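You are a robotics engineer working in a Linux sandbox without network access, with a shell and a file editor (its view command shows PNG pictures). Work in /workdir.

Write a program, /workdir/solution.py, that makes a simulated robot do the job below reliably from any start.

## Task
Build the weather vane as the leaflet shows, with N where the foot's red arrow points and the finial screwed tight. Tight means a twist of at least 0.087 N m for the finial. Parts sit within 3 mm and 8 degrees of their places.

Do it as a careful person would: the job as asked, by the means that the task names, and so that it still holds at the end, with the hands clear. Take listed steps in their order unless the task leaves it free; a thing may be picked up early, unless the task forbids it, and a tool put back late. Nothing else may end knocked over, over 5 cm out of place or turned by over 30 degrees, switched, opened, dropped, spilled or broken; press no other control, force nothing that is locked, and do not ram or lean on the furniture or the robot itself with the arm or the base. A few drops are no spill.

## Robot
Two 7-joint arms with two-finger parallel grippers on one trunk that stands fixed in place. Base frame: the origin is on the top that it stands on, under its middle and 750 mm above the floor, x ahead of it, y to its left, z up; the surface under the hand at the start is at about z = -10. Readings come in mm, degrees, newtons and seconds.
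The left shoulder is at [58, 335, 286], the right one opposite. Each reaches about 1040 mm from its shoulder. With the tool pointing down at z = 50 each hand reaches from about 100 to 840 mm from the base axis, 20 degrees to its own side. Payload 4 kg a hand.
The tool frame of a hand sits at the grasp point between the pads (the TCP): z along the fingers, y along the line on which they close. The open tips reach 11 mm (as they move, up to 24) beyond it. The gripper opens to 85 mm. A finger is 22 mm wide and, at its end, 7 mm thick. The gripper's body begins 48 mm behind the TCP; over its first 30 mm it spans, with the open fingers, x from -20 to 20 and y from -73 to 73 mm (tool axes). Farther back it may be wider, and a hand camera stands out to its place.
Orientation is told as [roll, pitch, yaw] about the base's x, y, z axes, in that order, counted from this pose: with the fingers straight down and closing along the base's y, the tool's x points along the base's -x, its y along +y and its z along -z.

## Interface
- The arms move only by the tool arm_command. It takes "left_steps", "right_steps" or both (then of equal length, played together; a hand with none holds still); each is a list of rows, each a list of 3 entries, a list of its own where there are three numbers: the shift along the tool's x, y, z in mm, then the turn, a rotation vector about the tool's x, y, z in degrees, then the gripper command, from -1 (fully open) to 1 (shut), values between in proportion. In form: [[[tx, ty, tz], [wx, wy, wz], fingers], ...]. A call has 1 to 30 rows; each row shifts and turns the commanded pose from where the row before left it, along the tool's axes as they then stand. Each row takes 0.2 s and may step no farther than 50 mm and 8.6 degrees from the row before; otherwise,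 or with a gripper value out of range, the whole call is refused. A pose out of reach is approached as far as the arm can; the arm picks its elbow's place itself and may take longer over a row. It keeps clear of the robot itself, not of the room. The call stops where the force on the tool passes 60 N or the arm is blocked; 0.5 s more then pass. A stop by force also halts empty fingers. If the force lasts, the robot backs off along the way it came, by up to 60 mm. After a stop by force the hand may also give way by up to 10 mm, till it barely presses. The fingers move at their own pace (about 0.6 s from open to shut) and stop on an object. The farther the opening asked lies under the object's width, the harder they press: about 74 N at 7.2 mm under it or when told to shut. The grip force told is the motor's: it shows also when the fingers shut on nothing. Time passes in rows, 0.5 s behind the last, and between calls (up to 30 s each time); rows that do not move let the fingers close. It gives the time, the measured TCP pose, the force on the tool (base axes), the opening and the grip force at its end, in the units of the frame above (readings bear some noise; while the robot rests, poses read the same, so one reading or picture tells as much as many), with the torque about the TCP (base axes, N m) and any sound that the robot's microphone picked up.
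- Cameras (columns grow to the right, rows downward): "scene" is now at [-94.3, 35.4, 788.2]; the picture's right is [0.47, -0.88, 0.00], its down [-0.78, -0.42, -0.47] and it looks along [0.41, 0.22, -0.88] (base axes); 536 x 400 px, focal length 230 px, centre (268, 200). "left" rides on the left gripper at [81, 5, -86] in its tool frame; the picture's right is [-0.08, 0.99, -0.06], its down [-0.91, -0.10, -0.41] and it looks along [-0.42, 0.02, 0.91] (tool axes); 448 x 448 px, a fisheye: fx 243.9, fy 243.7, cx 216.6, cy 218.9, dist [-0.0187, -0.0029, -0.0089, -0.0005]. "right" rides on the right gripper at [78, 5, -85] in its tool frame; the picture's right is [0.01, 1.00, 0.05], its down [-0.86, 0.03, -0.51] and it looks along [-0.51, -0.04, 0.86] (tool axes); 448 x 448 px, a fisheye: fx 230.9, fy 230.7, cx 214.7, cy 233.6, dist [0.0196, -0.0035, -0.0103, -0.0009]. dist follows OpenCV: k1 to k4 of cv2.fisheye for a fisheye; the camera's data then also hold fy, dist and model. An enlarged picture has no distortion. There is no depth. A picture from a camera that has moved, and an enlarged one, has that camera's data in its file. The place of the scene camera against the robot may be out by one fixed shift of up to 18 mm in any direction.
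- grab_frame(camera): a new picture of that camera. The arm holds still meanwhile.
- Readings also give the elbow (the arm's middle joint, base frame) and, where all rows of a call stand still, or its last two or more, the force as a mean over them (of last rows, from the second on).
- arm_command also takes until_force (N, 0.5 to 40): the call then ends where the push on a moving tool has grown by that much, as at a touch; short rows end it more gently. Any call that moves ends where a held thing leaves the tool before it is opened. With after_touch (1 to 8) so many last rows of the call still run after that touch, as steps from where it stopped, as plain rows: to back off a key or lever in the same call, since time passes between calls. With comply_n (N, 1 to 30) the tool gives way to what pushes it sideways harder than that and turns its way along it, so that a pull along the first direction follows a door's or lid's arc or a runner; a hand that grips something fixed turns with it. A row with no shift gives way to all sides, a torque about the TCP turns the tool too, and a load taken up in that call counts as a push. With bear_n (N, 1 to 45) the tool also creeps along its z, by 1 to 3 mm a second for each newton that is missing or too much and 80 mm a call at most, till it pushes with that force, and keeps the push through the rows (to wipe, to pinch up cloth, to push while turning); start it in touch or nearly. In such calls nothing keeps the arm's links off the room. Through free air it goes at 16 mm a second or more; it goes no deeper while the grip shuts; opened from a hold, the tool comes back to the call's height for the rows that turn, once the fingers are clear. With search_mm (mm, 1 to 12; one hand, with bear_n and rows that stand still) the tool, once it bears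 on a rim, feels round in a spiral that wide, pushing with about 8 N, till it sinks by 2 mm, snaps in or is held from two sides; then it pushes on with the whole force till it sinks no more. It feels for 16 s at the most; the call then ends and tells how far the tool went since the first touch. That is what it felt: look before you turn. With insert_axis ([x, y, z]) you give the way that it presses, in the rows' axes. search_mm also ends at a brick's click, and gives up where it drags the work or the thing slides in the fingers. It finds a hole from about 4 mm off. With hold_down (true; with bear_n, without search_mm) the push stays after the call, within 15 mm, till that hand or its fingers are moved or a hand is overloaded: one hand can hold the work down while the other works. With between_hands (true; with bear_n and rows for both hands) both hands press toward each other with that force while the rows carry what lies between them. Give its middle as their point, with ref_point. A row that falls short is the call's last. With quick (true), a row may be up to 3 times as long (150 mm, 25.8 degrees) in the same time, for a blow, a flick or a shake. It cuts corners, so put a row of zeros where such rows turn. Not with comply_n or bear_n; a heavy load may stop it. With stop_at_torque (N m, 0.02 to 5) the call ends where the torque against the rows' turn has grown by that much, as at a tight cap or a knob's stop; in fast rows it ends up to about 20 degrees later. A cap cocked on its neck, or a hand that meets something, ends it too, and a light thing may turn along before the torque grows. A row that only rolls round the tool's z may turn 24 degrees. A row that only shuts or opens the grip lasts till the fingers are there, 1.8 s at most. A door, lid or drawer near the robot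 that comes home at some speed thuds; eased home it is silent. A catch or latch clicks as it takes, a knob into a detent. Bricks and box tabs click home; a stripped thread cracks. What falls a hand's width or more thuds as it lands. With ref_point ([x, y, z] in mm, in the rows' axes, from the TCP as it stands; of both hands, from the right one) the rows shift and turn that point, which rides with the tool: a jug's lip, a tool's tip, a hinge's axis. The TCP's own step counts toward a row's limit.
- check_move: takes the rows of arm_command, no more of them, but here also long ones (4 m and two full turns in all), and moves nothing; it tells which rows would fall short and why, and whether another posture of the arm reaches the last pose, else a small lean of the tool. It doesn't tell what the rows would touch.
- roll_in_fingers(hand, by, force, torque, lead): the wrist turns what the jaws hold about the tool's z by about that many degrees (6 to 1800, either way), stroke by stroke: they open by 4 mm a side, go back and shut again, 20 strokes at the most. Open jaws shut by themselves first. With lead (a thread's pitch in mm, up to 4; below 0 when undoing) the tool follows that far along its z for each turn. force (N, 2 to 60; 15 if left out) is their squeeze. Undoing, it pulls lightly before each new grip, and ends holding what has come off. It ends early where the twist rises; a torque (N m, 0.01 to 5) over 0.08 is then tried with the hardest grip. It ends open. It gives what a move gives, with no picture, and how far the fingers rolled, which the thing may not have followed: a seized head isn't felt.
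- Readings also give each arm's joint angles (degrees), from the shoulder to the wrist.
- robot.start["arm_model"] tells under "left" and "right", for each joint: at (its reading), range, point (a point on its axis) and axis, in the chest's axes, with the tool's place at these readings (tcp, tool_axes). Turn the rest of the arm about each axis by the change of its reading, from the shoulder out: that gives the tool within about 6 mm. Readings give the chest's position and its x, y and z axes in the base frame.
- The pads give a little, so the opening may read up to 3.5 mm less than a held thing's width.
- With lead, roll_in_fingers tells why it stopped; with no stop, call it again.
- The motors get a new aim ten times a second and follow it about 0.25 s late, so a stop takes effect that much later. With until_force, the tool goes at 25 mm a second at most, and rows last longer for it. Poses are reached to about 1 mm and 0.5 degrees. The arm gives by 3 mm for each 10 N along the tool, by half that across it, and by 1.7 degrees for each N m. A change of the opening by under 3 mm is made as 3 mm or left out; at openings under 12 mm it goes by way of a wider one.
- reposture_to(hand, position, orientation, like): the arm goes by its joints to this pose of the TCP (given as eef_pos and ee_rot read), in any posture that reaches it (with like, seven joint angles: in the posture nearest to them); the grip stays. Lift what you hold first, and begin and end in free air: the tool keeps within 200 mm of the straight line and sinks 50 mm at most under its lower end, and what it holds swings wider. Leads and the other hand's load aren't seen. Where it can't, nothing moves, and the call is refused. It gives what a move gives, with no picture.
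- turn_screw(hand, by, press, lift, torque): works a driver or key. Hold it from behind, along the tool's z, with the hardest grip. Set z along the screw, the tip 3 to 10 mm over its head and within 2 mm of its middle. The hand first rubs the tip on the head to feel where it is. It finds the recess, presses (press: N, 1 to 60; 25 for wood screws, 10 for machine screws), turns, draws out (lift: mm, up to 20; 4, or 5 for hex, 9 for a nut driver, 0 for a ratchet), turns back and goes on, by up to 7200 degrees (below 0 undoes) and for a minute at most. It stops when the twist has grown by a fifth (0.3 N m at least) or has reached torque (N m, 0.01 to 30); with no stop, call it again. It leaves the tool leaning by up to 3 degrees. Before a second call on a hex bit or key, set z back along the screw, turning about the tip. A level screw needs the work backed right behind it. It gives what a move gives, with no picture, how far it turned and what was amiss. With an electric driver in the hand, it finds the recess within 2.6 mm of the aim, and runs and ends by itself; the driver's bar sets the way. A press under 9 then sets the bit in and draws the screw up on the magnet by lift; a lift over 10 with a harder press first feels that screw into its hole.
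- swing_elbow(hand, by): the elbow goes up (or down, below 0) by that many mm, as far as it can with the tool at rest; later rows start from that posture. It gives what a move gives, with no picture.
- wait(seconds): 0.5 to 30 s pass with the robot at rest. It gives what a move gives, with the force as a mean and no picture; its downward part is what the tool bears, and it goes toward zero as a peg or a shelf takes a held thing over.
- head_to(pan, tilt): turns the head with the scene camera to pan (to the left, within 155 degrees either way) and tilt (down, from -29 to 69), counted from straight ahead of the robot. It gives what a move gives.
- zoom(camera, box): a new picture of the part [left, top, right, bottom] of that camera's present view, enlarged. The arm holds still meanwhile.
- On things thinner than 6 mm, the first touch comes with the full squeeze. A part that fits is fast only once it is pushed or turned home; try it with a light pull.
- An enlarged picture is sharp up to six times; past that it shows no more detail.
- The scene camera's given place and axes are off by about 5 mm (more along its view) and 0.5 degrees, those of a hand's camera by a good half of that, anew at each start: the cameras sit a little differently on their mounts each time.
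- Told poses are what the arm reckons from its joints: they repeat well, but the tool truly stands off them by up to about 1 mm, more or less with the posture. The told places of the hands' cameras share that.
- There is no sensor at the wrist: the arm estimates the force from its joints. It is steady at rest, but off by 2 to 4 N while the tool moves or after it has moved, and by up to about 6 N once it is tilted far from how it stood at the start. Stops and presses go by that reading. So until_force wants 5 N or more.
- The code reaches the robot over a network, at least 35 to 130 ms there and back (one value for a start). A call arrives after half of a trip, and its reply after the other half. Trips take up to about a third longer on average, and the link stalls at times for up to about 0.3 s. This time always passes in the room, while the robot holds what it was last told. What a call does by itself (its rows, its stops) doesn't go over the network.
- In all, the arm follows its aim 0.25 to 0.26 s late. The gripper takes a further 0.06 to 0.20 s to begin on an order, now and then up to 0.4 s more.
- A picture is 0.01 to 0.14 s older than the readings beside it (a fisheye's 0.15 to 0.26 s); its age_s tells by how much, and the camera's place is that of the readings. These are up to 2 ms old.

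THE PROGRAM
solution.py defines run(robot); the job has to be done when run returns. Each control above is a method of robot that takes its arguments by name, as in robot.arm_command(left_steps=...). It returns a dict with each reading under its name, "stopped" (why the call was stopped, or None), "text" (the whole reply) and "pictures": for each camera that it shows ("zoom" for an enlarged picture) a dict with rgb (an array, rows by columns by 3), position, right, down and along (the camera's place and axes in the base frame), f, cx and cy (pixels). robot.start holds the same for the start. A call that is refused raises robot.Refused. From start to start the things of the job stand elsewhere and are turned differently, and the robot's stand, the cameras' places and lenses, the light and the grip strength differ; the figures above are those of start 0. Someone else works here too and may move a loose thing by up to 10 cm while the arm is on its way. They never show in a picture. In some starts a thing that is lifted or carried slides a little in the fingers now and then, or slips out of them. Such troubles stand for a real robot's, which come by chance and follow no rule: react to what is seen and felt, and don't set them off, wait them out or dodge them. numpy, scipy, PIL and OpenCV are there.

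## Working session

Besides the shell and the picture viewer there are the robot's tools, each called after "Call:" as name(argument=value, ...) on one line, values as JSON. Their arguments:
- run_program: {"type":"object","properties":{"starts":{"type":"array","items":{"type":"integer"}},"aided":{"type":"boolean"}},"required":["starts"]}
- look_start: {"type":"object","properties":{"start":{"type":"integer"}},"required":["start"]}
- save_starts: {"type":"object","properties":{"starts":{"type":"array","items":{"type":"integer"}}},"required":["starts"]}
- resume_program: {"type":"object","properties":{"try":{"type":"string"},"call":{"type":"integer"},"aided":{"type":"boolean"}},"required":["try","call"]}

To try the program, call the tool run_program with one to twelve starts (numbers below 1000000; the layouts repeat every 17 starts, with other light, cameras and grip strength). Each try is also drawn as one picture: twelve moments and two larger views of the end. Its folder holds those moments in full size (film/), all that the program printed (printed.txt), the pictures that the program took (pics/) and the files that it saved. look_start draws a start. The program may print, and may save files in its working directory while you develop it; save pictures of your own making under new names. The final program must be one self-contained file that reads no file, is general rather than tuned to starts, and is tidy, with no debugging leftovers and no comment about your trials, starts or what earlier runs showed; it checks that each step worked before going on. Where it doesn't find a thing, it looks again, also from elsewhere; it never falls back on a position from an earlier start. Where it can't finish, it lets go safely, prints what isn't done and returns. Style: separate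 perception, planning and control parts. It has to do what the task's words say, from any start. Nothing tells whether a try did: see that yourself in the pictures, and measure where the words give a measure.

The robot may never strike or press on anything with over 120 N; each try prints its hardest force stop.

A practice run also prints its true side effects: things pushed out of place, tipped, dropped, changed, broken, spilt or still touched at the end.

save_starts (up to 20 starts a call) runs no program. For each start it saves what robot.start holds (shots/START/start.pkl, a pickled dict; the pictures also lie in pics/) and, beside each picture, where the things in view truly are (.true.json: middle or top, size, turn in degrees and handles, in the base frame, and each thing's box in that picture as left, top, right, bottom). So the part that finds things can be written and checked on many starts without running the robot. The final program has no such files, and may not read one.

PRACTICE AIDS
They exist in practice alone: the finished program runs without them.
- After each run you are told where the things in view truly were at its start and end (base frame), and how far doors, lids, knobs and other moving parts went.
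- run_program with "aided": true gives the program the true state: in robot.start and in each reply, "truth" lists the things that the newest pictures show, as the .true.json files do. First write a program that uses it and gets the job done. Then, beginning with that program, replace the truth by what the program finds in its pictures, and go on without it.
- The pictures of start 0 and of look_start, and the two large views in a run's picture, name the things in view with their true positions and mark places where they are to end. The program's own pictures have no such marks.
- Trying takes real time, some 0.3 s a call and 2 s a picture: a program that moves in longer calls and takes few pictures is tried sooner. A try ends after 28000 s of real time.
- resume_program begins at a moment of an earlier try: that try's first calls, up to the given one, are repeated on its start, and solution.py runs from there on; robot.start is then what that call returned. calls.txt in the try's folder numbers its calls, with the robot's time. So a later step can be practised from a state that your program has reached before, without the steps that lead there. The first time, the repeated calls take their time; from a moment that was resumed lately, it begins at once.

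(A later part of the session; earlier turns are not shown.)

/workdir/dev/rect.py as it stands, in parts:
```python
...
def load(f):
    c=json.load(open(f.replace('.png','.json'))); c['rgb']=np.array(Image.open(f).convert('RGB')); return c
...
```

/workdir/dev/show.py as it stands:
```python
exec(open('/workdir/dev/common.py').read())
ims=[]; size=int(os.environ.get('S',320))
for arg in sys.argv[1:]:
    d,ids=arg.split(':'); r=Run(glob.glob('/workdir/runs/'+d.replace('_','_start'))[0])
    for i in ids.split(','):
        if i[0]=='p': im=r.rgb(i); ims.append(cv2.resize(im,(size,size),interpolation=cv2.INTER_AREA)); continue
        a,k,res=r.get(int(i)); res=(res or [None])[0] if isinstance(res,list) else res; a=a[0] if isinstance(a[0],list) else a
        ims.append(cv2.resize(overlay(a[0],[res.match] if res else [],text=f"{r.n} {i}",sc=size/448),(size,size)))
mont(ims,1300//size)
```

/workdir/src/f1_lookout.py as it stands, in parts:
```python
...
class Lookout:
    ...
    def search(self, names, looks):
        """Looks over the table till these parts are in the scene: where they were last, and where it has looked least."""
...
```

Call:
run_program(starts=[35,36,37,38,39,40,41,42,43,44,45,46])

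```text
start 35: the program ran to its end; ended at 1375 s after 565 calls; force stops 0; side effects: none; picture: runs/035_start35/film.png
truly, at the start (base frame, mm): rain cone middle [234.0, 320.0, 6.0], turned 47.0 degrees; short sleeve middle [495.0, 223.0, 7.0], turned -38.0 degrees; compass cross middle [576.0, 352.0, 9.0], turned -114.0 degrees; copper ball middle [670.0, 672.0, 11.0], turned 164.0 degrees; long sleeve middle [450.0, 135.0, 16.0], turned -127.0 degrees; bearing ring middle [543.0, 611.0, 0.0], turned 10.0 degrees; fish vane middle [325.0, 85.0, 19.0], turned 158.0 degrees; north letter middle [225.0, 186.0, 25.0], turned 74.0 degrees; east letter middle [331.0, 358.0, 25.0], turned 50.0 degrees; south letter middle [145.0, 281.0, 25.0], turned -146.0 degrees; west letter middle [84.0, -178.0, 25.0], turned -148.0 degrees; finial middle [102.0, 179.0, 6.0], turned -131.0 degrees; leaflet middle [597.0, -18.0, 128.0], turned -139.0 degrees
truly, at the end (base frame, mm): rain cone middle [378.0, 231.0, 14.0], turned 30.0 degrees; compass cross middle [377.0, 230.0, 62.0], turned -47.0 degrees; copper ball middle [378.0, 230.0, 91.0], turned 73.0 degrees; bearing ring middle [377.0, 230.0, 155.0], turned -84.0 degrees; fish vane middle [379.0, 231.0, 185.0], turned -137.0 degrees; north letter middle [440.0, 165.0, 88.0], turned -47.0 degrees; east letter middle [312.0, 169.0, 88.0], turned -137.0 degrees; south letter middle [315.0, 296.0, 88.0], turned -47.0 degrees; west letter middle [443.0, 292.0, 88.0], turned -137.0 degrees; finial middle [377.0, 230.0, 213.0], turned 12.0 degrees
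The weather vane is built and its finial is tight.
setbacks 5 [562 t1369 r1759] find_o

start 36: the program ran to its end; ended at 1417 s after 596 calls; force stops 0; side effects: none; picture: runs/035_start36/film.png
truly, at the start (base frame, mm): rain cone middle [299.0, 134.0, 1.0], turned -160.0 degrees; short sleeve middle [393.0, 770.0, 2.0], turned 44.0 degrees; compass cross middle [284.0, 533.0, 4.0], turned -51.0 degrees; copper ball middle [386.0, 296.0, 6.0], turned 13.0 degrees; long sleeve middle [82.0, 561.0, 11.0], turned -131.0 degrees; bearing ring middle [364.0, 822.0, -4.0], turned 161.0 degrees; fish vane middle [52.0, -120.0, 14.0], turned -26.0 degrees; north letter middle [104.0, 193.0, 19.0], turned -67.0 degrees; east letter middle [160.0, -99.0, 19.0], turned -34.0 degrees; south letter middle [298.0, 212.0, 19.0], turned -131.0 degrees; west letter middle [221.0, 831.0, 19.0], turned -52.0 degrees; finial middle [269.0, -16.0, 2.0], turned 108.0 degrees
truly, at the end (base frame, mm): rain cone middle [232.0, 290.0, 9.0], turned -118.0 degrees; compass cross middle [233.0, 290.0, 53.0], turned -92.0 degrees; copper ball middle [233.0, 290.0, 80.0], turned 27.0 degrees; bearing ring middle [233.0, 289.0, 139.0], turned 130.0 degrees; fish vane middle [233.0, 291.0, 167.0], turned -92.0 degrees; north letter middle [316.0, 288.0, 78.0], turned -2.0 degrees; east letter middle [231.0, 206.0, 78.0], turned -92.0 degrees; south letter middle [149.0, 293.0, 78.0], turned -2.0 degrees; west letter middle [235.0, 373.0, 78.0], turned 88.0 degrees; finial middle [233.0, 290.0, 193.0], turned -100.0 degrees
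The weather vane is built and its finial is tight.
setbacks 14 [594 t1411 r1693] find_o

start 37: the program ran to its end; ended at 1365 s after 591 calls; force stops 0; side effects: none; picture: runs/035_start37/film.png
truly, at the start (base frame, mm): rain cone middle [743.0, 482.0, 4.0], turned -105.0 degrees; short sleeve middle [241.0, 139.0, 5.0], turned -160.0 degrees; compass cross middle [396.0, 430.0, 7.0], turned -15.0 degrees; copper ball middle [336.0, 688.0, 9.0], turned -167.0 degrees; long sleeve middle [-30.0, 75.0, 14.0], turned -99.0 degrees; bearing ring middle [295.0, 618.0, -1.0], turned -75.0 degrees; fish vane middle [151.0, 79.0, 17.0], turned -69.0 degrees; north letter middle [586.0, 607.0, 22.0], turned 151.0 degrees; east letter middle [52.0, -115.0, 22.0], turned -169.0 degrees; south letter middle [206.0, -103.0, 22.0], turned 123.0 degrees; west letter middle [347.0, 168.0, 22.0], turned -150.0 degrees; finial middle [67.0, 244.0, 4.0], turned 145.0 degrees; leaflet middle [624.0, 135.0, 130.0], turned -138.0 degrees
truly, at the end (base frame, mm): rain cone middle [324.0, 267.0, 12.0], turned -180.0 degrees; compass cross middle [324.0, 266.0, 57.0], turned -45.0 degrees; copper ball middle [324.0, 266.0, 85.0], turned 149.0 degrees; long sleeve middle [324.0, 266.0, 120.0], turned -25.0 degrees; bearing ring middle [324.0, 265.0, 145.0], turned -74.0 degrees; fish vane middle [324.0, 266.0, 173.0], turned -135.0 degrees; north letter middle [384.0, 206.0, 82.0], turned -45.0 degrees; east letter middle [263.0, 205.0, 82.0], turned -135.0 degrees; south letter middle [263.0, 326.0, 82.0], turned -45.0 degrees; west letter middle [384.0, 326.0, 82.0], turned -135.0 degrees; finial middle [323.0, 266.0, 200.0], turned -35.0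 degrees
The weather vane is built and its finial is tight.
setbacks 3 [588 t1359 r1736] find_o

start 38: the program ran to its end; ended at 2939 s after 902 calls; force stops 0; side effects: none; picture: runs/035_start38/film.png
truly, at the start (base frame, mm): rain cone middle [140.0, -184.0, 5.0], turned -114.0 degrees; short sleeve middle [222.0, -36.0, 6.0], turned 76.0 degrees; compass cross middle [520.0, 261.0, 8.0], turned 132.0 degrees; copper ball middle [242.0, 379.0, 10.0], turned -131.0 degrees; long sleeve middle [471.0, -106.0, 16.0], turned 4.0 degrees; bearing ring middle [41.0, 234.0, 0.0], turned -5.0 degrees; fish vane middle [420.0, -352.0, 19.0], turned 135.0 degrees; north letter middle [341.0, -471.0, 24.0], turned -3.0 degrees; east letter middle [380.0, -524.0, 24.0], turned -49.0 degrees; south letter middle [241.0, -258.0, 24.0], turned 115.0 degrees; west letter middle [280.0, -382.0, 24.0], turned 94.0 degrees; finial middle [308.0, -563.0, 6.0], turned 56.0 degrees; leaflet middle [638.0, -243.0, 122.0], turned -92.0 degrees
truly, at the end (base frame, mm): rain cone middle [326.0, -154.0, 13.0], turned -94.0 degrees; short sleeve middle [325.0, -153.0, 36.0], turned 111.0 degrees; compass cross middle [326.0, -153.0, 61.0], turned 96.0 degrees; copper ball middle [326.0, -154.0, 91.0], turned -95.0 degrees; long sleeve middle [326.0, -153.0, 128.0], turned -6.0 degrees; bearing ring middle [326.0, -153.0, 155.0], turned -30.0 degrees; fish vane middle [326.0, -152.0, 185.0], turned -88.0 degrees; north letter middle [416.0, -143.0, 88.0], turned 6.0 degrees; east letter middle [336.0, -243.0, 88.0], turned -84.0 degrees; south letter middle [236.0, -163.0, 88.0], turned 6.0 degrees; west letter middle [316.0, -63.0, 88.0],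 turned -84.0 degrees; finial middle [326.0, -153.0, 213.0], turned 54.0 degrees
Not mounted: finial (the finial could not be mounted: the finial is not where it was).
setbacks 5 [900 t2933 r2776] SETBAC

start 39: the program ran to its end; ended at 1345 s after 560 calls; force stops 0; side effects: none; picture: runs/035_start39/film.png
truly, at the start (base frame, mm): rain cone middle [421.0, -93.0, 1.0], turned 51.0 degrees; short sleeve middle [216.0, 366.0, 2.0], turned -63.0 degrees; compass cross middle [285.0, 94.0, 4.0], turned 28.0 degrees; copper ball middle [91.0, -40.0, 6.0], turned 134.0 degrees; long sleeve middle [312.0, 284.0, 12.0], turned -77.0 degrees; bearing ring middle [92.0, 242.0, -4.0], turned -60.0 degrees; fish vane middle [501.0, -460.0, 15.0], turned 33.0 degrees; north letter middle [187.0, -358.0, 20.0], turned 144.0 degrees; east letter middle [282.0, -352.0, 20.0], turned -130.0 degrees; south letter middle [362.0, -630.0, 20.0], turned 9.0 degrees; west letter middle [422.0, -258.0, 20.0], turned 133.0 degrees; finial middle [225.0, -464.0, 2.0], turned -135.0 degrees; leaflet middle [630.0, 7.0, 124.0], turned -74.0 degrees
truly, at the end (base frame, mm): rain cone middle [306.0, -168.0, 9.0], turned 50.0 degrees; compass cross middle [306.0, -168.0, 57.0], turned -166.0 degrees; copper ball middle [306.0, -168.0, 87.0], turned 163.0 degrees; long sleeve middle [306.0, -168.0, 125.0], turned -48.0 degrees; bearing ring middle [306.0, -168.0, 152.0], turned -47.0 degrees; fish vane middle [305.0, -166.0, 182.0], turned -76.0 degrees; north letter middle [394.0, -146.0, 84.0], turned 13.0 degrees; east letter middle [327.0, -256.0, 84.0], turned -76.0 degrees; south letter middle [217.0, -189.0, 84.0], turned 13.0 degrees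; west letter middle [284.0, -79.0, 84.0], turned 104.0 degrees; finial middle [306.0, -168.0, 210.0], turned -173.0 degrees
The weather vane is built and its finial is tight.
setbacks 4 [558 t1339 r1670] find_o

start 40: the program ran to its end; ended at 1374 s after 560 calls; force stops 0; side effects: none; picture: runs/035_start40/film.png
truly, at the start (base frame, mm): rain cone middle [356.0, 498.0, 1.0], turned 0.0 degrees; short sleeve middle [294.0, 85.0, 2.0], turned -87.0 degrees; compass cross middle [343.0, 219.0, 4.0], turned 53.0 degrees; copper ball middle [139.0, -3.0, 6.0], turned -158.0 degrees; long sleeve middle [528.0, 462.0, 12.0], turned 115.0 degrees; bearing ring middle [509.0, 396.0, -4.0], turned 123.0 degrees; fish vane middle [236.0, -375.0, 15.0], turned -95.0 degrees; north letter middle [114.0, -123.0, 20.0], turned -89.0 degrees; east letter middle [-4.0, -438.0, 20.0], turned -149.0 degrees; south letter middle [311.0, -101.0, 20.0], turned 53.0 degrees; west letter middle [227.0, -84.0, 20.0], turned -179.0 degrees; finial middle [132.0, -414.0, 2.0], turned -167.0 degrees; leaflet middle [614.0, -4.0, 125.0], turned -102.0 degrees
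truly, at the end (base frame, mm): rain cone middle [261.0, -3.0, 9.0], turned -89.0 degrees; short sleeve middle [263.0, -3.0, 32.0], turned -89.0 degrees; compass cross middle [262.0, -3.0, 57.0], turned 77.0 degrees; copper ball middle [262.0, -3.0, 87.0], turned -111.0 degrees; long sleeve middle [262.0, -3.0, 124.0], turned 176.0 degrees; bearing ring middle [262.0, -3.0, 151.0], turned -12.0 degrees; fish vane middle [262.0, -2.0, 180.0], turned -104.0 degrees; north letter middle [349.0, -23.0, 84.0], turned -13.0 degrees; east letter middle [241.0, -91.0, 84.0], turned -106.0 degrees; south letter middle [173.0, 17.0, 84.0], turned -12.0 degrees; west letter middle [282.0, 85.0, 84.0], turned -102.0 degrees; finial middle [262.0, -3.0, 208.0], turned -156.0 degrees
The weather vane is built and its finial is tight.
setbacks 6 [558 t1370 r1743] find_o

start 41: the program ran to its end; ended at 1343 s after 562 calls; force stops 0; side effects: none; picture: runs/035_start41/film.png
truly, at the start (base frame, mm): rain cone middle [326.0, 318.0, 5.0], turned 27.0 degrees; short sleeve middle [-17.0, 646.0, 6.0], turned 17.0 degrees; compass cross middle [240.0, 491.0, 8.0], turned 170.0 degrees; copper ball middle [23.0, 466.0, 10.0], turned 62.0 degrees; long sleeve middle [202.0, 367.0, 15.0], turned 114.0 degrees; bearing ring middle [187.0, 709.0, -1.0], turned 6.0 degrees; fish vane middle [430.0, 9.0, 18.0], turned 170.0 degrees; north letter middle [248.0, 45.0, 23.0], turned -161.0 degrees; east letter middle [65.0, -139.0, 23.0], turned 152.0 degrees; south letter middle [277.0, -279.0, 23.0], turned -122.0 degrees; west letter middle [292.0, 170.0, 23.0], turned 53.0 degrees; finial middle [225.0, 184.0, 5.0], turned 121.0 degrees; leaflet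 middle [545.0, 284.0, 132.0], turned -94.0 degrees
truly, at the end (base frame, mm): rain cone middle [204.0, 287.0, 13.0], turned 75.0 degrees; compass cross middle [203.0, 286.0, 59.0], turned -177.0 degrees; copper ball middle [203.0, 287.0, 88.0], turned 5.0 degrees; long sleeve middle [203.0, 287.0, 124.0], turned -124.0 degrees; bearing ring middle [204.0, 286.0, 150.0], turned 9.0 degrees; fish vane middle [204.0, 287.0, 179.0], turned -87.0 degrees; north letter middle [290.0, 291.0, 85.0], turned 3.0 degrees; east letter middle [207.0, 199.0, 85.0], turned -87.0 degrees; south letter middle [115.0, 283.0, 85.0], turned 3.0 degrees; west letter middle [200.0, 374.0, 85.0], turned 93.0 degrees; finial middle [203.0, 286.0, 206.0], turned -24.0 degrees
The weather vane is built and its finial is tight.
setbacks 4 [560 t1338 r1636] find_o

start 42: the program ran to its end; ended at 1510 s after 595 calls; force stops 0; side effects: none; picture: runs/035_start42/film.png
truly, at the start (base frame, mm): rain cone middle [20.0, 672.0, 2.0], turned -152.0 degrees; short sleeve middle [267.0, 641.0, 3.0], turned -19.0 degrees; compass cross middle [375.0, 463.0, 5.0], turned -14.0 degrees; copper ball middle [370.0, 733.0, 7.0], turned -163.0 degrees; long sleeve middle [213.0, 619.0, 12.0], turned -132.0 degrees; bearing ring middle [233.0, 526.0, -4.0], turned 2.0 degrees; fish vane middle [265.0, -207.0, 15.0], turned 117.0 degrees; north letter middle [97.0, 248.0, 21.0], turned 111.0 degrees; east letter middle [85.0, -14.0, 21.0], turned 34.0 degrees; south letter middle [419.0, 41.0, 21.0], turned -88.0 degrees; west letter middle [42.0, 165.0, 21.0], turned 40.0 degrees; finial middle [333.0, 101.0, 2.0], turned 131.0 degrees; leaflet middle [603.0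, 205.0, 132.0], turned -94.0 degrees
truly, at the end (base frame, mm): rain cone middle [266.0, 265.0, 10.0], turned 117.0 degrees; short sleeve middle [266.0, 267.0, 32.0], turned -63.0 degrees; compass cross middle [266.0, 266.0, 58.0], turned -89.0 degrees; copper ball middle [266.0, 266.0, 87.0], turned 138.0 degrees; long sleeve middle [266.0, 266.0, 124.0], turned 139.0 degrees; bearing ring middle [267.0, 266.0, 151.0], turned 3.0 degrees; fish vane middle [267.0, 267.0, 181.0], turned -90.0 degrees; north letter middle [356.0, 267.0, 84.0], turned 0.0 degrees; east letter middle [267.0, 176.0, 84.0], turned -90.0 degrees; south letter middle [176.0, 265.0, 84.0], turned 1.0 degrees; west letter middle [266.0, 357.0, 84.0], turned 91.0 degrees; finial middle [266.0, 266.0, 209.0], turned -46.0 degrees
The weather vane is built and its finial is tight.
setbacks 4 [593 t1505 r1824] find_o

start 43: the program ran to its end; ended at 1378 s after 554 calls; force stops 0; side effects: none; picture: runs/035_start43/film.png
truly, at the start (base frame, mm): rain cone middle [410.0, 513.0, 3.0], turned -172.0 degrees; short sleeve middle [-9.0, 240.0, 4.0], turned 147.0 degrees; compass cross middle [336.0, 218.0, 6.0], turned -19.0 degrees; copper ball middle [220.0, 605.0, 8.0], turned -46.0 degrees; long sleeve middle [106.0, 448.0, 13.0], turned -150.0 degrees; bearing ring middle [487.0, 357.0, -2.0], turned 161.0 degrees; fish vane middle [160.0, -16.0, 16.0], turned -142.0 degrees; north letter middle [-153.0, 90.0, 21.0], turned 7.0 degrees; east letter middle [20.0, -168.0, 21.0], turned 2.0 degrees; south letter middle [128.0, -141.0, 21.0], turned 113.0 degrees; west letter middle [310.0, 32.0, 21.0], turned 148.0 degrees; finial middle [-121.0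, -158.0, 3.0], turned -162.0 degrees; leaflet middle [531.0, -4.0, 122.0], turned -112.0 degrees
truly, at the end (base frame, mm): rain cone middle [195.0, 136.0, 11.0], turned -96.0 degrees; short sleeve middle [195.0, 136.0, 31.0], turned 145.0 degrees; compass cross middle [195.0, 136.0, 55.0], turned 59.0 degrees; copper ball middle [195.0, 135.0, 82.0], turned -152.0 degrees; long sleeve middle [194.0, 136.0, 117.0], turned -136.0 degrees; bearing ring middle [194.0, 136.0, 141.0], turned 161.0 degrees; fish vane middle [196.0, 137.0, 169.0], turned -121.0 degrees; north letter middle [266.0, 94.0, 79.0], turned -31.0 degrees; east letter middle [152.0, 65.0, 79.0], turned -121.0 degrees; south letter middle [123.0, 179.0, 79.0], turned -31.0 degrees; west letter middle [238.0, 208.0, 79.0], turned -121.0 degrees; finial middle [195.0, 136.0, 195.0], turned -137.0 degrees
The weather vane is built and its finial is tight.
setbacks 4 [552 t1372 r1664] find_o

start 44: the program ran to its end; ended at 1333 s after 563 calls; force stops 0; side effects: none; picture: runs/035_start44/film.png
truly, at the start (base frame, mm): rain cone middle [449.0, -148.0, 2.0], turned -98.0 degrees; short sleeve middle [144.0, 302.0, 3.0], turned 154.0 degrees; compass cross middle [251.0, 10.0, 5.0], turned 6.0 degrees; copper ball middle [17.0, 145.0, 7.0], turned 62.0 degrees; long sleeve middle [-33.0, 185.0, 12.0], turned -147.0 degrees; fish vane middle [622.0, -450.0, 15.0], turned -79.0 degrees; north letter middle [404.0, -250.0, 20.0], turned -172.0 degrees; east letter middle [205.0, -269.0, 20.0], turned -114.0 degrees; south letter middle [520.0, -507.0, 20.0], turned -88.0 degrees; west letter middle [461.0, -363.0, 20.0], turned 11.0 degrees; finial middle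 [463.0, -645.0, 3.0], turned -20.0 degrees; leaflet middle [571.0, 22.0, 128.0], turned -49.0 degrees
truly, at the end (base frame, mm): rain cone middle [313.0, -200.0, 10.0], turned -110.0 degrees; short sleeve middle [313.0, -200.0, 31.0], turned -39.0 degrees; compass cross middle [313.0, -200.0, 54.0], turned 33.0 degrees; copper ball middle [314.0, -200.0, 82.0], turned 5.0 degrees; long sleeve middle [314.0, -200.0, 116.0], turned -176.0 degrees; bearing ring middle [314.0, -200.0, 141.0], turned 106.0 degrees; fish vane middle [314.0, -199.0, 168.0], turned -58.0 degrees; north letter middle [384.0, -155.0, 79.0], turned 33.0 degrees; east letter middle [358.0, -270.0, 79.0], turned -57.0 degrees; south letter middle [243.0, -245.0, 79.0], turned 33.0 degrees; west letter middle [269.0, -130.0, 79.0], turned 123.0 degrees; finial middle [313.0, -200.0, 195.0], turned 38.0 degrees
The weather vane is built and its finial is tight.
setbacks 11 [561 t1328 r1736] find_o

start 45: the program ran to its end; ended at 1254 s after 521 calls; force stops 0; side effects: none; picture: runs/035_start45/film.png
truly, at the start (base frame, mm): rain cone middle [208.0, 502.0, 9.0], turned 131.0 degrees; short sleeve middle [159.0, 178.0, 10.0], turned -58.0 degrees; compass cross middle [404.0, 201.0, 12.0], turned 101.0 degrees; copper ball middle [232.0, 222.0, 14.0], turned -174.0 degrees; long sleeve middle [137.0, 38.0, 19.0], turned -88.0 degrees; bearing ring middle [269.0, 362.0, 3.0], turned 114.0 degrees; fish vane middle [377.0, -198.0, 22.0], turned -161.0 degrees; north letter middle [303.0, 78.0, 28.0], turned 176.0 degrees; east letter middle [146.0, -163.0, 28.0], turned -27.0 degrees; south letter middle [382.0, -322.0, 28.0], turned -136.0 degrees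; west letter middle [410.0, -37.0, 28.0], turned 75.0 degrees; finial middle [166.0, -446.0, 9.0], turned -46.0 degrees; leaflet middle [657.0, -17.0, 136.0], turned -89.0 degrees
truly, at the end (base frame, mm): rain cone middle [293.0, -38.0, 17.0], turned 8.0 degrees; short sleeve middle [293.0, -38.0, 39.0], turned -90.0 degrees; compass cross middle [294.0, -38.0, 65.0], turned 177.0 degrees; copper ball middle [295.0, -37.0, 94.0], turned -177.0 degrees; long sleeve middle [295.0, -38.0, 131.0], turned -121.0 degrees; bearing ring middle [295.0, -38.0, 158.0], turned 142.0 degrees; fish vane middle [294.0, -37.0, 188.0], turned -93.0 degrees; north letter middle [384.0, -41.0, 91.0], turned -3.0 degrees; east letter middle [290.0, -128.0, 91.0], turned -92.0 degrees; south letter middle [204.0, -33.0, 91.0], turned -3.0 degrees; west letter middle [298.0, 52.0, 91.0], turned -93.0 degrees; finial middle [294.0, -38.0, 216.0], turned 170.0 degrees
The weather vane is built and its finial is tight.
setbacks 4 [519 t1249 r1658] find_o

start 46: the program ran to its end; ended at 1317 s after 546 calls; force stops 0; side effects: none; picture: runs/035_start46/film.png
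truly, at the start (base frame, mm): rain cone middle [225.0, 427.0, 1.0], turned 46.0 degrees; short sleeve middle [355.0, 402.0, 2.0], turned 170.0 degrees; compass cross middle [356.0, 220.0, 4.0], turned -107.0 degrees; copper ball middle [496.0, 418.0, 6.0], turned 165.0 degrees; long sleeve middle [125.0, 230.0, 11.0], turned 92.0 degrees; bearing ring middle [283.0, 424.0, -4.0], turned 20.0 degrees; fish vane middle [174.0, -202.0, 15.0], turned 7.0 degrees; north letter middle [108.0, -79.0, 20.0], turned -69.0 degrees; east letter middle [226.0, -309.0, 20.0], turned -9.0 degrees; south letter middle [374.0, -157.0, 20.0], turned 52.0 degrees; west letter middle [239.0, -440.0, 20.0], turned 17.0 degrees; finial middle [-13.0, -377.0, 1.0], turned 5.0 degrees; leaflet middle [524.0, -196.0, 114.0], turned -98.0 degrees
truly, at the end (base frame, mm): rain cone middle [279.0, -22.0, 9.0], turned -12.0 degrees; short sleeve middle [278.0, -22.0, 31.0], turned 171.0 degrees; compass cross middle [278.0, -22.0, 57.0], turned -102.0 degrees; copper ball middle [278.0, -23.0, 86.0], turned 138.0 degrees; long sleeve middle [278.0, -23.0, 123.0], turned 109.0 degrees; bearing ring middle [279.0, -23.0, 150.0], turned 48.0 degrees; fish vane middle [278.0, -22.0, 179.0], turned -102.0 degrees; north letter middle [366.0, -41.0, 83.0], turned -12.0 degrees; east letter middle [259.0, -110.0, 83.0], turned -102.0 degrees; south letter middle [190.0, -3.0, 83.0], turned -12.0 degrees; west letter middle [297.0, 66.0, 83.0], turned 78.0 degrees; finial middle [278.0, -22.0, 208.0], turned 67.0 degrees
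The weather vane is built and its finial is tight.
setbacks 7 [544 t1312 r1660] find_o
```

```bash
cd /workdir && W=330 dev/lg 035_start38 "===== finial" | grep -vE "no way th" | grep -nE "roll|SETB|find_on|plan_step|bear_n|left |find_again" | head -36; echo; grep -h "roll [lr]" runs/035_start3[5679]/log.txt | cut -c1-420
```

```text
1:[559] plan_step#320 ===== finial r5.0 t64 w29.5 at [ 295. -577. 15.] > r2.9 t-45 w29.5 at [426. 126. -4.] False
4:[568] find_again#321 p196 finial d [ 1.9 -3.2 0. -0.1 0.1 -0.3] sup 0.97 sh 1.00
6:[570] find_again#322 p197 finial d [-0.2 0.2 0. -0. 0. -0. ] sup 0.96 sh 1.00
11:[575] plan_step#324 ===== finial held > r3.9 t-45 w29.5 at [426. 126. -4.] False
17:[587] plan_step#326 ===== finial l0.7 t0 w29.5 at [426. 126. -4.] > l0.3 t0 w29.5 at [ 326. -154. 190.] True
20:[594] find_again#327 p200 finial d [-0. -0.1 0. 0. 0. 0. ] sup 0.01 sh 1.00
21:[594] SETBACK the finial is not where it was
27:[603] plan_step#335 ===== finial l0.8 t0 w29.5 at [366. 65. -4.] > l0.3 t0 w29.5 at [ 326. -154. 190.] True
30:[607] find_again#336 p205 finial d [ 3.1 -2. 0. 0. 0. 0. ] sup 0.91 sh 1.00
32:[609] find_again#337 p206 finial d [-0.6 -0.1 0. 0. 0. 0. ] sup 0.93 sh 1.00
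37:[614] plan_step#339 ===== finial held > l0.7 t0 w29.5 at [ 326. -154. 190.] True
43:[620] left [ 0.2 -0.4 12.6] rise 10.87
44:[621]  l 24 {'bear_n': 7} [327.1 -154.8 228.4] F [2.2 -0.5 5.8] gap 29.50 70.60  
45:[622]  l 24 {'bear_n': 7} [328.1 -154.4 228.3] F [1.3 -0.1 6.7] gap 29.50 70.30  
48:[625]  roll l 0 {'by': 1800 'force': 25 'torque': 0.12 'lead': 1.5} [326.1 -154.0 227.3] F [1.3 0.8 0.9] gap 44.50 0.10  fingers rolled: 770.0 | strokes: 5
49:[626]  roll l 0 {'by': 1800 'force': 25 'torque': 0.12 'lead': 1.5} [326.0 -154.0 227.8] F [1.9 -0.5 2.3] gap 43.90 0.00  fingers rolled: 720.0 | strokes: 5
50:[627]  roll l 0 {'by': 1800 'force': 25 'torque': 0.12 'lead': 1.5} [326.5 -153.9 233.2] F [0.9 -0.3 1.1] gap 43.90 0.10  fingers rolled: 720.0 | strokes: 5
51:[628]  roll l 0 {'by': 1800 'force': 25 'torque': 0.12 'lead': 1.5} [325.7 -153.7 233.2] F [1.4 0.6 1.1] gap 29.50 0.00 the twist at the wrist rose to the torque asked for fingers rolled: 96.0 | strokes: 3
54:[634] find_on_carrier#342 p209 finial off [-0.2 -0.4 4.1 0.1 0.2 -0. ] sup 0.96 sh 1.00
55:[634] plan_step#343 ===== finial l0.1 t0 w29.5 at [ 326. -154. 194.] > l0.3 t0 w29.5 at [ 326. -154. 190.] True
58:[638] find_again#344 p210 finial d [1.8 2.2 0. 0. 0. 0. ] sup 0.94 sh 1.00
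60:[640] find_again#345 p211 finial d [-0.9 0.1 0. 0. 0. 0. ] sup 0.90 sh 1.00
62:[642]  roll l 0 {'by': -360 'force': 25 'torque': 0.12 'lead': -1.5} [326.8 -152.6 223.0] F [1.0 0.1 0.1] gap 44.50 0.20  fingers rolled: -360.0 | strokes: 3
63:[643]  roll l 0 {'by': 1800 'force': 25 'torque': 0.12 'lead': 1.5} [326.5 -153.6 223.3] F [1.0 1.2 0.0] gap 44.50 0.00 the twist at the wrist rose to the torque asked for fingers rolled: 339.0 | strokes: 4
66:[648] find_on_carrier#346 p212 finial off [-0.1 -0.5 4.2 0. 0.2 -0. ] sup 0.96 sh 1.00
67:[648] plan_step#347 ===== finial l0.1 t0 w29.5 at [ 326. -154. 194.] > l0.3 t0 w29.5 at [ 326. -154. 190.] True
70:[652] find_again#348 p213 finial d [2. 2.4 0. 0. 0. 0. ] sup 0.94 sh 1.00
72:[654] find_again#349 p214 finial d [-0.9 -0.1 0. 0. 0. 0. ] sup 0.94 sh 1.00
74:[656]  roll l 0 {'by': -360 'force': 25 'torque': 0.12 'lead': -1.5} [326.8 -152.6 223.5] F [0.5 0.7 1.3] gap 44.50 0.00  fingers rolled: -360.0 | strokes: 3
75:[657]  roll l 0 {'by': 1800 'force': 25 'torque': 0.12 'lead': 1.5} [326.3 -153.4 223.0] F [0.1 -1.0 -0.2] gap 44.50 0.20 the twist at the wrist rose to the torque asked for fingers rolled: 339.0 | strokes: 4
78:[662] find_on_carrier#350 p215 finial off [-0.1 -0.5 4.3 -0. 0.2 -0. ] sup 0.96 sh 1.00
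79:[662] plan_step#351 ===== finial l0.1 t0 w29.5 at [ 326. -154. 195.] > l0.3 t0 w29.5 at [ 326. -154. 190.] True
82:[666] find_again#352 p216 finial d [1.8 2.4 0. 0. 0. 0. ] sup 0.94 sh 1.00
84:[668] find_again#353 p217 finial d [-0.4 -0.2 0. 0. 0. 0. ] sup 0.91 sh 1.00
86:[670]  roll l 0 {'by': -360 'force': 25 'torque': 0.12 'lead': -1.5} [326.0 -153.2 222.8] F [0.1 1.6 0.5] gap 44.50 0.00  fingers rolled: -360.0 | strokes: 3
87:[671]  roll l 0 {'by': 1800 'force': 25 'torque': 0.12 'lead': 1.5} [326.3 -153.2 223.3] F [0.5 0.3 1.2] gap 44.50 0.10 the twist at the wrist rose to the torque asked for fingers rolled: 339.0 | strokes: 4

[553 t1274 r1669]  roll l 0 {'by': 1800, 'force': 25, 'torque': 0.12, 'lead': 1.5} [376.9, 229.5, 220.8] F [-0.4, -2.0, 1.7] gap 42.90 0.10  fingers rolled: 790.0 | strokes: 5
[554 t1335 r1729]  roll l 0 {'by': 1800, 'force': 25, 'torque': 0.12, 'lead': 1.5} [377.2, 230.1, 218.7] F [1.3, 0.2, 1.5] gap 41.60 0.10  fingers rolled: 720.0 | strokes: 5
[555 t1359 r1751]  roll l 0 {'by': 1800, 'force': 25, 'torque': 0.12, 'lead': 1.5} [378.0, 230.2, 218.1] F [1.6, -1.4, 1.0] gap 41.60 0.10 the twist at the wrist rose to the torque asked for fingers rolled: 71.0 | strokes: 3
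[586 t1307 r1602]  roll r 0 {'by': 1800, 'force': 25, 'torque': 0.12, 'lead': 1.5} [232.4, 290.0, 205.1] F [0.5, 1.1, 1.2] gap 41.20 0.00  fingers rolled: 740.0 | strokes: 5
[587 t1367 r1656]  roll r 0 {'by': 1800, 'force': 25, 'torque': 0.12, 'lead': 1.5} [232.4, 289.5, 202.7] F [0.4, -0.8, 2.2] gap 41.20 0.10  fingers rolled: 720.0 | strokes: 5
[588 t1403 r1687]  roll r 0 {'by': 1800, 'force': 25, 'torque': 0.12, 'lead': 1.5} [232.2, 289.3, 202.5] F [-0.3, 0.3, 2.0] gap 40.90 0.10 the twist at the wrist rose to the torque asked for fingers rolled: 193.0 | strokes: 4
[580 t1237 r1632]  roll l 0 {'by': 1800, 'force': 25, 'torque': 0.12, 'lead': 1.5} [323.6, 266.1, 202.4] F [0.6, 0.5, 0.0] gap 41.20 0.10  fingers rolled: 710.0 | strokes: 5
[581 t1296 r1683]  roll l 0 {'by': 1800, 'force': 25, 'torque': 0.12, 'lead': 1.5} [323.1, 266.0, 199.7] F [1.4, -1.2, 0.1] gap 41.20 0.10  fingers rolled: 720.0 | strokes: 5
[582 t1350 r1729]  roll l 0 {'by': 1800, 'force': 25, 'torque': 0.12, 'lead': 1.5} [323.2, 266.0, 196.9] F [1.7, -0.8, -0.1] gap 40.70 0.20 the twist at the wrist rose to the torque asked for fingers rolled: 502.0 | strokes: 5
[550 t1219 r1553]  roll l 0 {'by': 1800, 'force': 25, 'torque': 0.12, 'lead': 1.5} [306.0, -168.2, 218.3] F [-0.6, 0.2, 0.3] gap 42.80 0.00  fingers rolled: 760.0 | strokes: 5
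[551 t1280 r1615]  roll l 0 {'by': 1800, 'force': 25, 'torque': 0.12, 'lead': 1.5} [305.6, -167.7, 215.7] F [1.5, 0.5, 0.2] gap 41.80 0.10  fingers rolled: 730.0 | strokes: 5
[552 t1331 r1663]  roll l 0 {'by': 1800, 'force': 25, 'torque': 0.12, 'lead': 1.5} [305.4, -167.6, 214.4] F [1.6, -0.2, 0.1] gap 42.10 0.10 the twist at the wrist rose to the torque asked for fingers rolled: 424.0 | strokes: 5
```

```bash
cd /workdir && dev/sb 035 5; ls runs/035_start38; tail -5 runs/035_start38/printed.txt | cut -c1-400
```

```text
== 035_start35 8
[424] the bearing ring is not where it was
== 035_start36 22
[347] it doesn't go home
[360] the E is not where it was
[537] the finial has moved
== 035_start37 4
[536] the finial has moved
== 035_start38 4
[397] STOP reposture_to [ 281. -157. 217.] at [289.4, -324.3, 148.8] the held thing left the tool
[397] the left arm has been stopped on its way
[594] the finial is not where it was
[900] the finial could not be mounted: the finial is not where it was
== 035_start39 4
[234] STOP reposture_to [ 447. -655. 138.] at [448.0, -658.2, 141.2] the held thing left the tool
[234] the right arm has been stopped on its way
[336] the part has left the hand
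== 035_start40 12
== 035_start41 8
== 035_start42 6
[502] the finial has moved
== 035_start43 6
[334] STOP reposture_to [ 98. -62. 140.] at [37.2, -149.4, 129.3] the held thing left the tool
[334] the left arm has been stopped on its way
== 035_start44 18
[243] the part has left the hand
[504] the finial has moved
== 035_start45 8
== 035_start46 12
[490] the finial has moved
calls.txt
film
film.png
log.txt
pics
printed.txt
rec.pkl
solution.py
Not mounted: finial (the finial could not be mounted: the finial is not where it was).
setbacks 5 [900 t2933 r2776] SETBAC
```

```bash
cd /workdir && W=200 dev/lg 035_start38 "===== finial" | grep -E "roll|SETB|find_on" | sed -E 's/\{.*\}//; s/the twist at the wrist rose to the torque asked for/TQ/' | tail -n +14 | awk 'NR%9<3 || NR>40' | cut -c1-150; grep -h "find_on_carrier" runs/035_start38/log.txt | head -14 | cut -c18-150; grep -h "find_on_carrier.*finial" runs/035_start{35,36,37,39,4?}/log.txt | cut -c40-150; grep calibrate runs/035_start38/log.txt | cut -c1-420; python3 dev/show.py 035_38:342,346,344,p208
```

```text
[670]  roll l 0  [326.0 -153.2 222.8] F [0.1 1.6 0.5] gap 44.50 0.00  fingers rolled: -360.0 | strokes: 3
[671]  roll l 0  [326.3 -153.2 223.3] F [0.5 0.3 1.2] gap 44.50 0.10 TQ fingers rolled: 339.0 | stro
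[704] find_on_carrier#362 p224 finial off [-0.1 -0.4 4.1 -0. 0.2 0. ] sup 0.95 sh 1.00
[712]  roll l 0  [326.6 -152.5 223.0] F [1.3 0.1 -1.2] gap 44.50 0.00  fingers rolled: -360.0 | strokes: 3
[713]  roll l 0  [326.4 -153.1 222.8] F [-0.4 0.0 -0.9] gap 44.50 0.10 TQ fingers rolled: 339.0 | st
[746] find_on_carrier#374 p233 finial off [-0.1 -0.3 4.2 0. 0.2 -0. ] sup 0.96 sh 1.00
[754]  roll l 0  [326.8 -152.5 223.8] F [1.0 -0.5 1.3] gap 44.50 0.10  fingers rolled: -360.0 | strokes: 3
[755]  roll l 0  [326.1 -152.7 223.0] F [1.0 -0.6 1.5] gap 44.50 0.00 TQ fingers rolled: 339.0 | str
[788] find_on_carrier#386 p242 finial off [-0.1 -0.4 4. 0. 0.2 -0. ] sup 0.97 sh 1.00
[796]  roll l 0  [326.8 -152.6 223.0] F [-0.5 -0.2 0.7] gap 44.50 0.10  fingers rolled: -360.0 | strokes: 3
[797]  roll l 0  [326.4 -152.9 223.2] F [0.2 2.0 0.1] gap 44.50 0.10 TQ fingers rolled: 339.0 | stro
[830] find_on_carrier#398 p251 finial off [-0.1 -0.3 4.3 0. 0.2 -0. ] sup 0.97 sh 1.00
[838]  roll l 0  [326.6 -152.4 223.9] F [1.1 -0.5 -0.2] gap 44.50 0.20  fingers rolled: -360.0 | strokes: 3
[839]  roll l 0  [326.5 -153.2 224.2] F [0.0 0.9 1.2] gap 44.50 0.00 TQ fingers rolled: 339.0 | stro
[853]  roll l 0  [326.3 -153.0 223.2] F [0.8 -0.8 0.4] gap 44.50 0.10 TQ fingers rolled: 339.0 | str
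[858] find_on_carrier#406 p257 finial off [-0.1 -0.4 4.1 0. 0.2 0. ] sup 0.96 sh 1.00
[866]  roll l 0  [326.7 -152.5 224.0] F [1.0 -0.5 -0.2] gap 44.50 0.10  fingers rolled: -360.0 | strokes: 3
[867]  roll l 0  [326.3 -153.7 223.5] F [0.8 -0.5 1.7] gap 44.50 0.10 TQ fingers rolled: 340.0 | str
[872] find_on_carrier#410 p260 finial off [-0.1 -0.4 4.1 0. 0.2 0. ] sup 0.97 sh 1.00
[880]  roll l 0  [326.5 -152.7 223.0] F [0.8 -0.8 0.4] gap 44.50 0.00  fingers rolled: -360.0 | strokes: 3
[881]  roll l 0  [326.3 -153.1 223.4] F [0.4 0.3 0.6] gap 44.50 0.00 TQ fingers rolled: 339.0 | stro
[886] find_on_carrier#414 p263 finial off [-0.1 -0.4 4.2 0. 0.2 -0. ] sup 0.96 sh 1.00
[894]  roll l 0  [326.5 -152.8 223.5] F [1.8 -0.3 0.3] gap 44.50 0.00  fingers rolled: -360.0 | strokes: 3
[895]  roll l 0  [326.5 -153.1 223.2] F [-0.9 -0.8 2.8] gap 44.50 0.00 TQ fingers rolled: 340.0 | st
[900] find_on_carrier#418 p266 finial off [-0.1 -0.5 4.1 0. 0.2 0. ] sup 0.96 sh 1.00
[900] SETBACK the finial could not be mounted: the finial is not where it was
ind_on_carrier#223 0.1s p133 rain cone off [-0.1 -0.8 0.9 -0. 0. 0. ] sup 0.89 sh 0.85
ind_on_carrier#232 0.1s p139 short sleeve off [-0. -0. 0.6 0. -0.2 -0. ] sup 0.89 sh 0.84
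ind_on_carrier#241 0.0s p145 compass cross off [ 0.3 -0. 1. 0.2 -0.2 0.1] sup 0.94 sh 0.99
ind_on_carrier#250 0.2s p151 S off [-3.7 4.8 -4. 0.2 -0. -2.6] sup 0.59 sh 0.96
ind_on_carrier#251 0.7s p152 S off [-3.6 4.8 -4. 0.3 0.1 -2.8] sup 0.56 sh 0.96
ind_on_carrier#252 0.1s p153 S off [-1.1 2.3 -2.1 0.3 -2.5 -0.6] sup 0.97 sh 0.97
ind_on_carrier#260 0.1s p158 N off [ 1. -0.7 -0.7 -0.2 -0.1 -0.2] sup 0.96 sh 1.00
ind_on_carrier#278 0.1s p169 W off [-0.2 1.3 -3.6 -1.5 -0.4 -0.6] sup 0.87 sh 0.99
find_on_carrier#287 0.0s p175 E off [ 0.6 -1.2 0.2 -0.2 0.2 0.4] sup 0.94 sh 1.00
find_on_carrier#295 0.1s p180 copper ball off [ 0.7 0.3 -0.8 0.3 0.1 -0. ] sup 0.89 sh 0.69
find_on_carrier#303 0.1s p185 long sleeve off [-0.2 -0.1 -0.8 0.1 -0.2 0. ] sup 0.93 sh 0.71
 find_on_carrier#311 0.1s p190 bearing ring off [-0. 0. 0.9 -0.3 0. -0. ] sup 0.92 sh 0.84
 find_on_carrier#319 0.2s p195 fish vane off [ 0.2 0.2 -0.3 -0. -0.2 -3.9] sup 0.85 sh 0.95
 find_on_carrier#342 0.0s p209 finial off [-0.2 -0.4 4.1 0.1 0.2 -0. ] sup 0.96 sh 1.00
.0s p141 finial off [0.4 0.1 1.8 0.2 0. 0. ] sup 0.96 sh 1.00
.0s p125 finial off [-0.1 -0.4 1.7 -0.1 -0.3 -0. ] sup 0.95 sh 1.00
.0s p175 finial off [ 0. 0.2 2. 0.3 -0.1 0. ] sup 0.97 sh 1.00
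.0s p137 finial off [-0.2 0. 2.4 0. 0.3 0. ] sup 0.97 sh 1.00
.0s p125 finial off [ 0.1 -0.2 2.7 -0.3 -0.3 -0. ] sup 0.97 sh 1.00
.0s p134 finial off [ 0.1 -0.1 2.1 -0.1 -0.2 -0. ] sup 0.96 sh 1.00
.0s p140 finial off [ 0.2 0.3 3.5 -0.2 -0.3 0. ] sup 0.97 sh 1.00
.0s p143 finial off [ 0.2 0.2 3.6 -0.1 -0.3 -0. ] sup 0.97 sh 1.00
.0s p146 finial off [ 0.2 0.1 3.5 -0.2 -0.3 0. ] sup 0.97 sh 1.00
.0s p142 finial off [ 0.2 0.1 3.1 -0.1 -0.3 -0. ] sup 0.96 sh 1.00
.0s p129 finial off [-0.3 -0.2 1.7 -0.2 -0.2 0. ] sup 0.94 sh 1.00
.0s p137 finial off [ 0.4 -0.4 1.6 0.2 -0.3 0. ] sup 0.96 sh 1.00
.0s p134 finial off [-0.6 1.4 1.9 0.1 -0.4 -0. ] sup 0.95 sh 1.00
[77 t138 r104] calibrate#20 1.8s [ 326. -153.6 -3.9] -84.40 1.0551 {'left': [0.67, 4.04, -1.0, 0.06, -0.39, -0.03], 'right': [1.59, 0.16, -2.22, 0.24, 0.01, 0.26]} [0.48, 0.51, 0.85, 0.86, 0.93, 0.89, 0.9, 0.72, 0.8, 0.84, 0.81, 0.93, 0.85, 0.93, 0.95, 0.94, 0.89] offs [0.3 0.1 0.4 0.2 0.1 0.2 0.5 0.3 0.3 0.1 0.1 0.1 0.1 0.2 0. 0.2 0.2]
```

View /tmp/m.png

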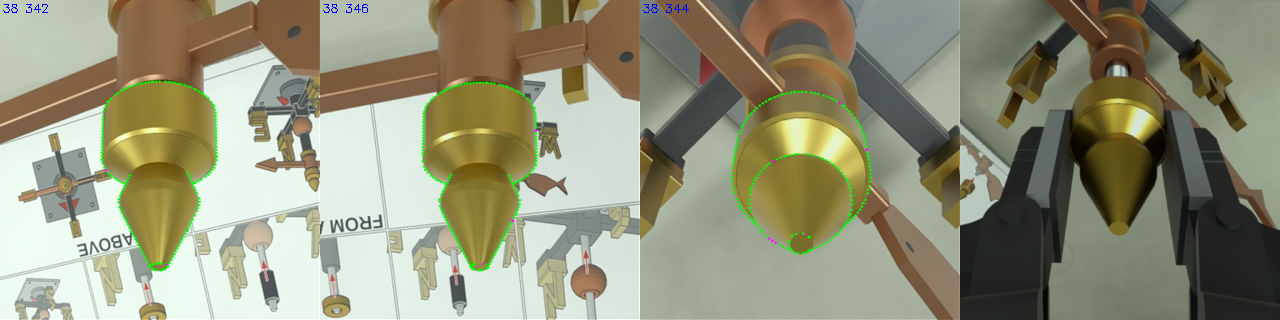

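```bash
cd /workdir && python3 - <<'E'
import cv2,json,glob
im=cv2.imread('runs/035_start38/film.png'); print(im.shape); h=im.shape[0]
cv2.imwrite('/tmp/m.png',im[int(h*0.58):])
for f in glob.glob('shots/4/pics/*scene*.true.json')[:1]:
    d=json.load(open(f)); d=d if isinstance(d,list) else d.get('things',d)
    for t in d:
        if 'fin' in t['name'] or 'fish' in t['name'] or 'ring' in t['name']: print(t)
    print([t['name'] for t in d])
E
```

```text
(1000, 1280, 3)
{'name': 'bearing ring', 'centre': [41.0, 234.0, 0.0], 'size': [30.0, 30.0, 11.0], 'yaw': -5.0, 'tilt': 0, 'foot_top_z': [-6.0, 5.0], 'box': [182, 270, 192, 279]}
{'name': 'fish vane', 'centre': [420.0, -352.0, 19.0], 'size': [236.0, 23.0, 49.0], 'yaw': 135.0, 'tilt': 0, 'foot_top_z': [-6.0, 43.0], 'box': [312, 137, 343, 179]}
{'name': 'finial', 'centre': [304.0, -563.0, 6.0], 'size': [30.0, 30.0, 45.0], 'yaw': 101.0, 'tilt': 107, 'foot_top_z': [-19.0, 31.0], 'box': [379, 173, 390, 180]}
['rain cone', 'short sleeve', 'compass cross', 'copper ball', 'long sleeve', 'bearing ring', 'fish vane', 'north letter', 'east letter', 'south letter', 'west letter', 'finial', 'leaflet']
```

View /tmp/m.png

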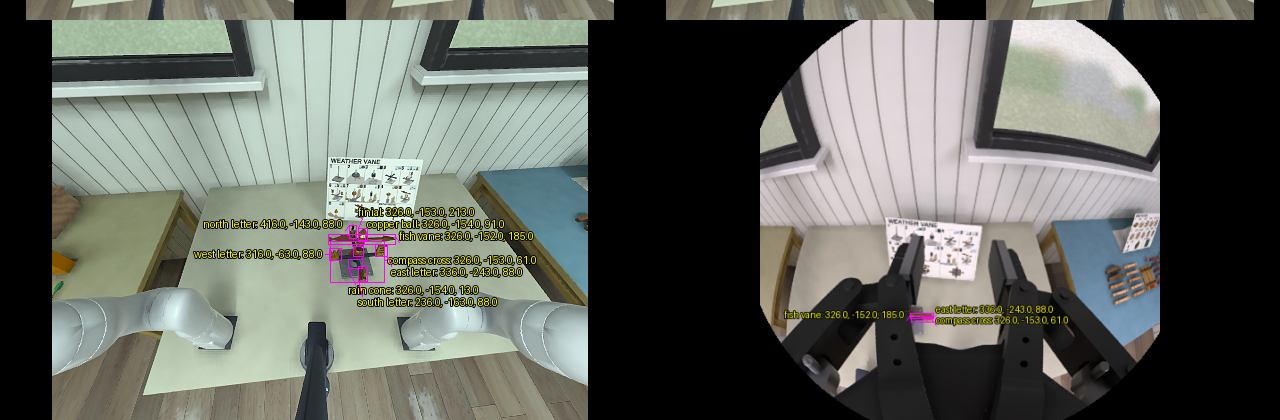

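```bash
cd /workdir && cat > dev/margins.py <<'E'
import re,glob,sys,numpy as np,collections
np.set_printoptions(precision=2,suppress=True,linewidth=170)
D=collections.defaultdict(list); F=collections.defaultdict(list); H=collections.defaultdict(list)
for f in [f for a in sys.argv[1:] for f in glob.glob(f'/workdir/runs/{a}*/log.txt')]:
    for l in open(f):
        m=re.search(r'find_on_carrier#\d+ \S+ p\d+ (.*) off \[(.*)\] sup (\S+) sh (\S+)',l)
        if m and float(m[3])>.63: v=np.array(m[2].split(),float); D[m[1]].append((v[2],np.linalg.norm(v[3:]),float(m[3]),float(m[4])))
        m=re.search(r'find_again#\d+ \S+ p\d+ (.*) d \[(.*)\] sup (\S+) shown (\S+)',l)
        if m and float(m[3])>.5: F[m[1]].append(float(m[3]))
        m=re.search(r'measure_hold#\d+ \S+ p\d+ (.*) dw .* sup (\S+) sh (\S+)',l)
        if m: H[m[1]].append(float(m[2]))
for n,v in D.items():
    v=np.array(v); print(f'{n:14}',len(v),'z',np.percentile(v[:,0],[0,50]),np.sort(v[:,0])[-3:],'rot',np.sort(v[:,1])[-3:],'sup',np.percentile(v[:,2],[0,10,50]),'| again',np.percentile(F[n],[0,10,50]),'| hold',np.percentile(H[n],[0,10,50]))
E
python3 dev/margins.py 032 035 034
```

```text
rain cone      38 z [-2.1  -0.05] [ 2.1  3.2 65.3] rot [0.5  0.51 0.54] sup [0.67 0.7  0.88] | again [0.52 0.9  0.95] | hold [0.47 0.89 0.96]
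short sleeve   34 z [-1.5  0. ] [ 1.   1.9 93.7] rot [0.22 0.3  0.32] sup [0.64 0.8  0.86] | again [0.72 0.84 0.9 ] | hold [0.67 0.85 0.93]
compass cross  30 z [-2.5  0.1] [1.  1.7 1.8] rot [0.52 0.52 0.99] sup [0.87 0.9  0.93] | again [0.75 0.85 0.9 ] | hold [0.88 0.91 0.95]
S              30 z [-3.9  -2.35] [-1.4 -1.2 -0.9] rot [2.77 3.13 3.26] sup [0.9  0.93 0.95] | again [0.84 0.87 0.95] | hold [0.56 0.84 0.92]
N              30 z [-1.   0.5] [1.6 1.8 2.8] rot [0.62 0.64 4.17] sup [0.9  0.92 0.94] | again [0.86 0.88 0.94] | hold [0.75 0.84 0.89]
W              29 z [-4.4 -2.9] [-0.9  0.1  0.2] rot [2.87 2.98 3.71] sup [0.83 0.88 0.92] | again [0.84 0.88 0.94] | hold [0.6  0.79 0.89]
E              28 z [-0.3   0.75] [1.6 1.7 1.7] rot [0.94 1.43 2.7 ] sup [0.93 0.94 0.95] | again [0.79 0.86 0.94] | hold [0.42 0.77 0.89]
copper ball    26 z [-2.   0.4] [0.8 0.9 1.7] rot [0.36 0.36 0.42] sup [0.84 0.85 0.9 ] | again [0.74 0.93 0.96] | hold [0.87 0.91 0.95]
long sleeve    25 z [-1.4  0.3] [1.2 1.3 1.5] rot [0.32 0.32 0.36] sup [0.79 0.83 0.94] | again [0.8  0.86 0.92] | hold [0.82 0.85 0.9 ]
bearing ring   25 z [-0.2  1.1] [1.6 2.  2.5] rot [0.22 0.22 0.3 ] sup [0.85 0.88 0.92] | again [0.84 0.9  0.94] | hold [0.83 0.88 0.92]
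fish vane      24 z [-0.4   1.15] [2.  2.1 2.3] rot [3.75 3.91 4.5 ] sup [0.82 0.84 0.89] | again [0.7  0.75 0.87] | hold [0.38 0.73 0.87]
finial         45 z [0.6 3.5] [4.3 4.4 4.4] rot [0.42 0.45 0.5 ] sup [0.8  0.95 0.96] | again [0.81 0.9  0.94] | hold [0.33 0.87 0.94]
```

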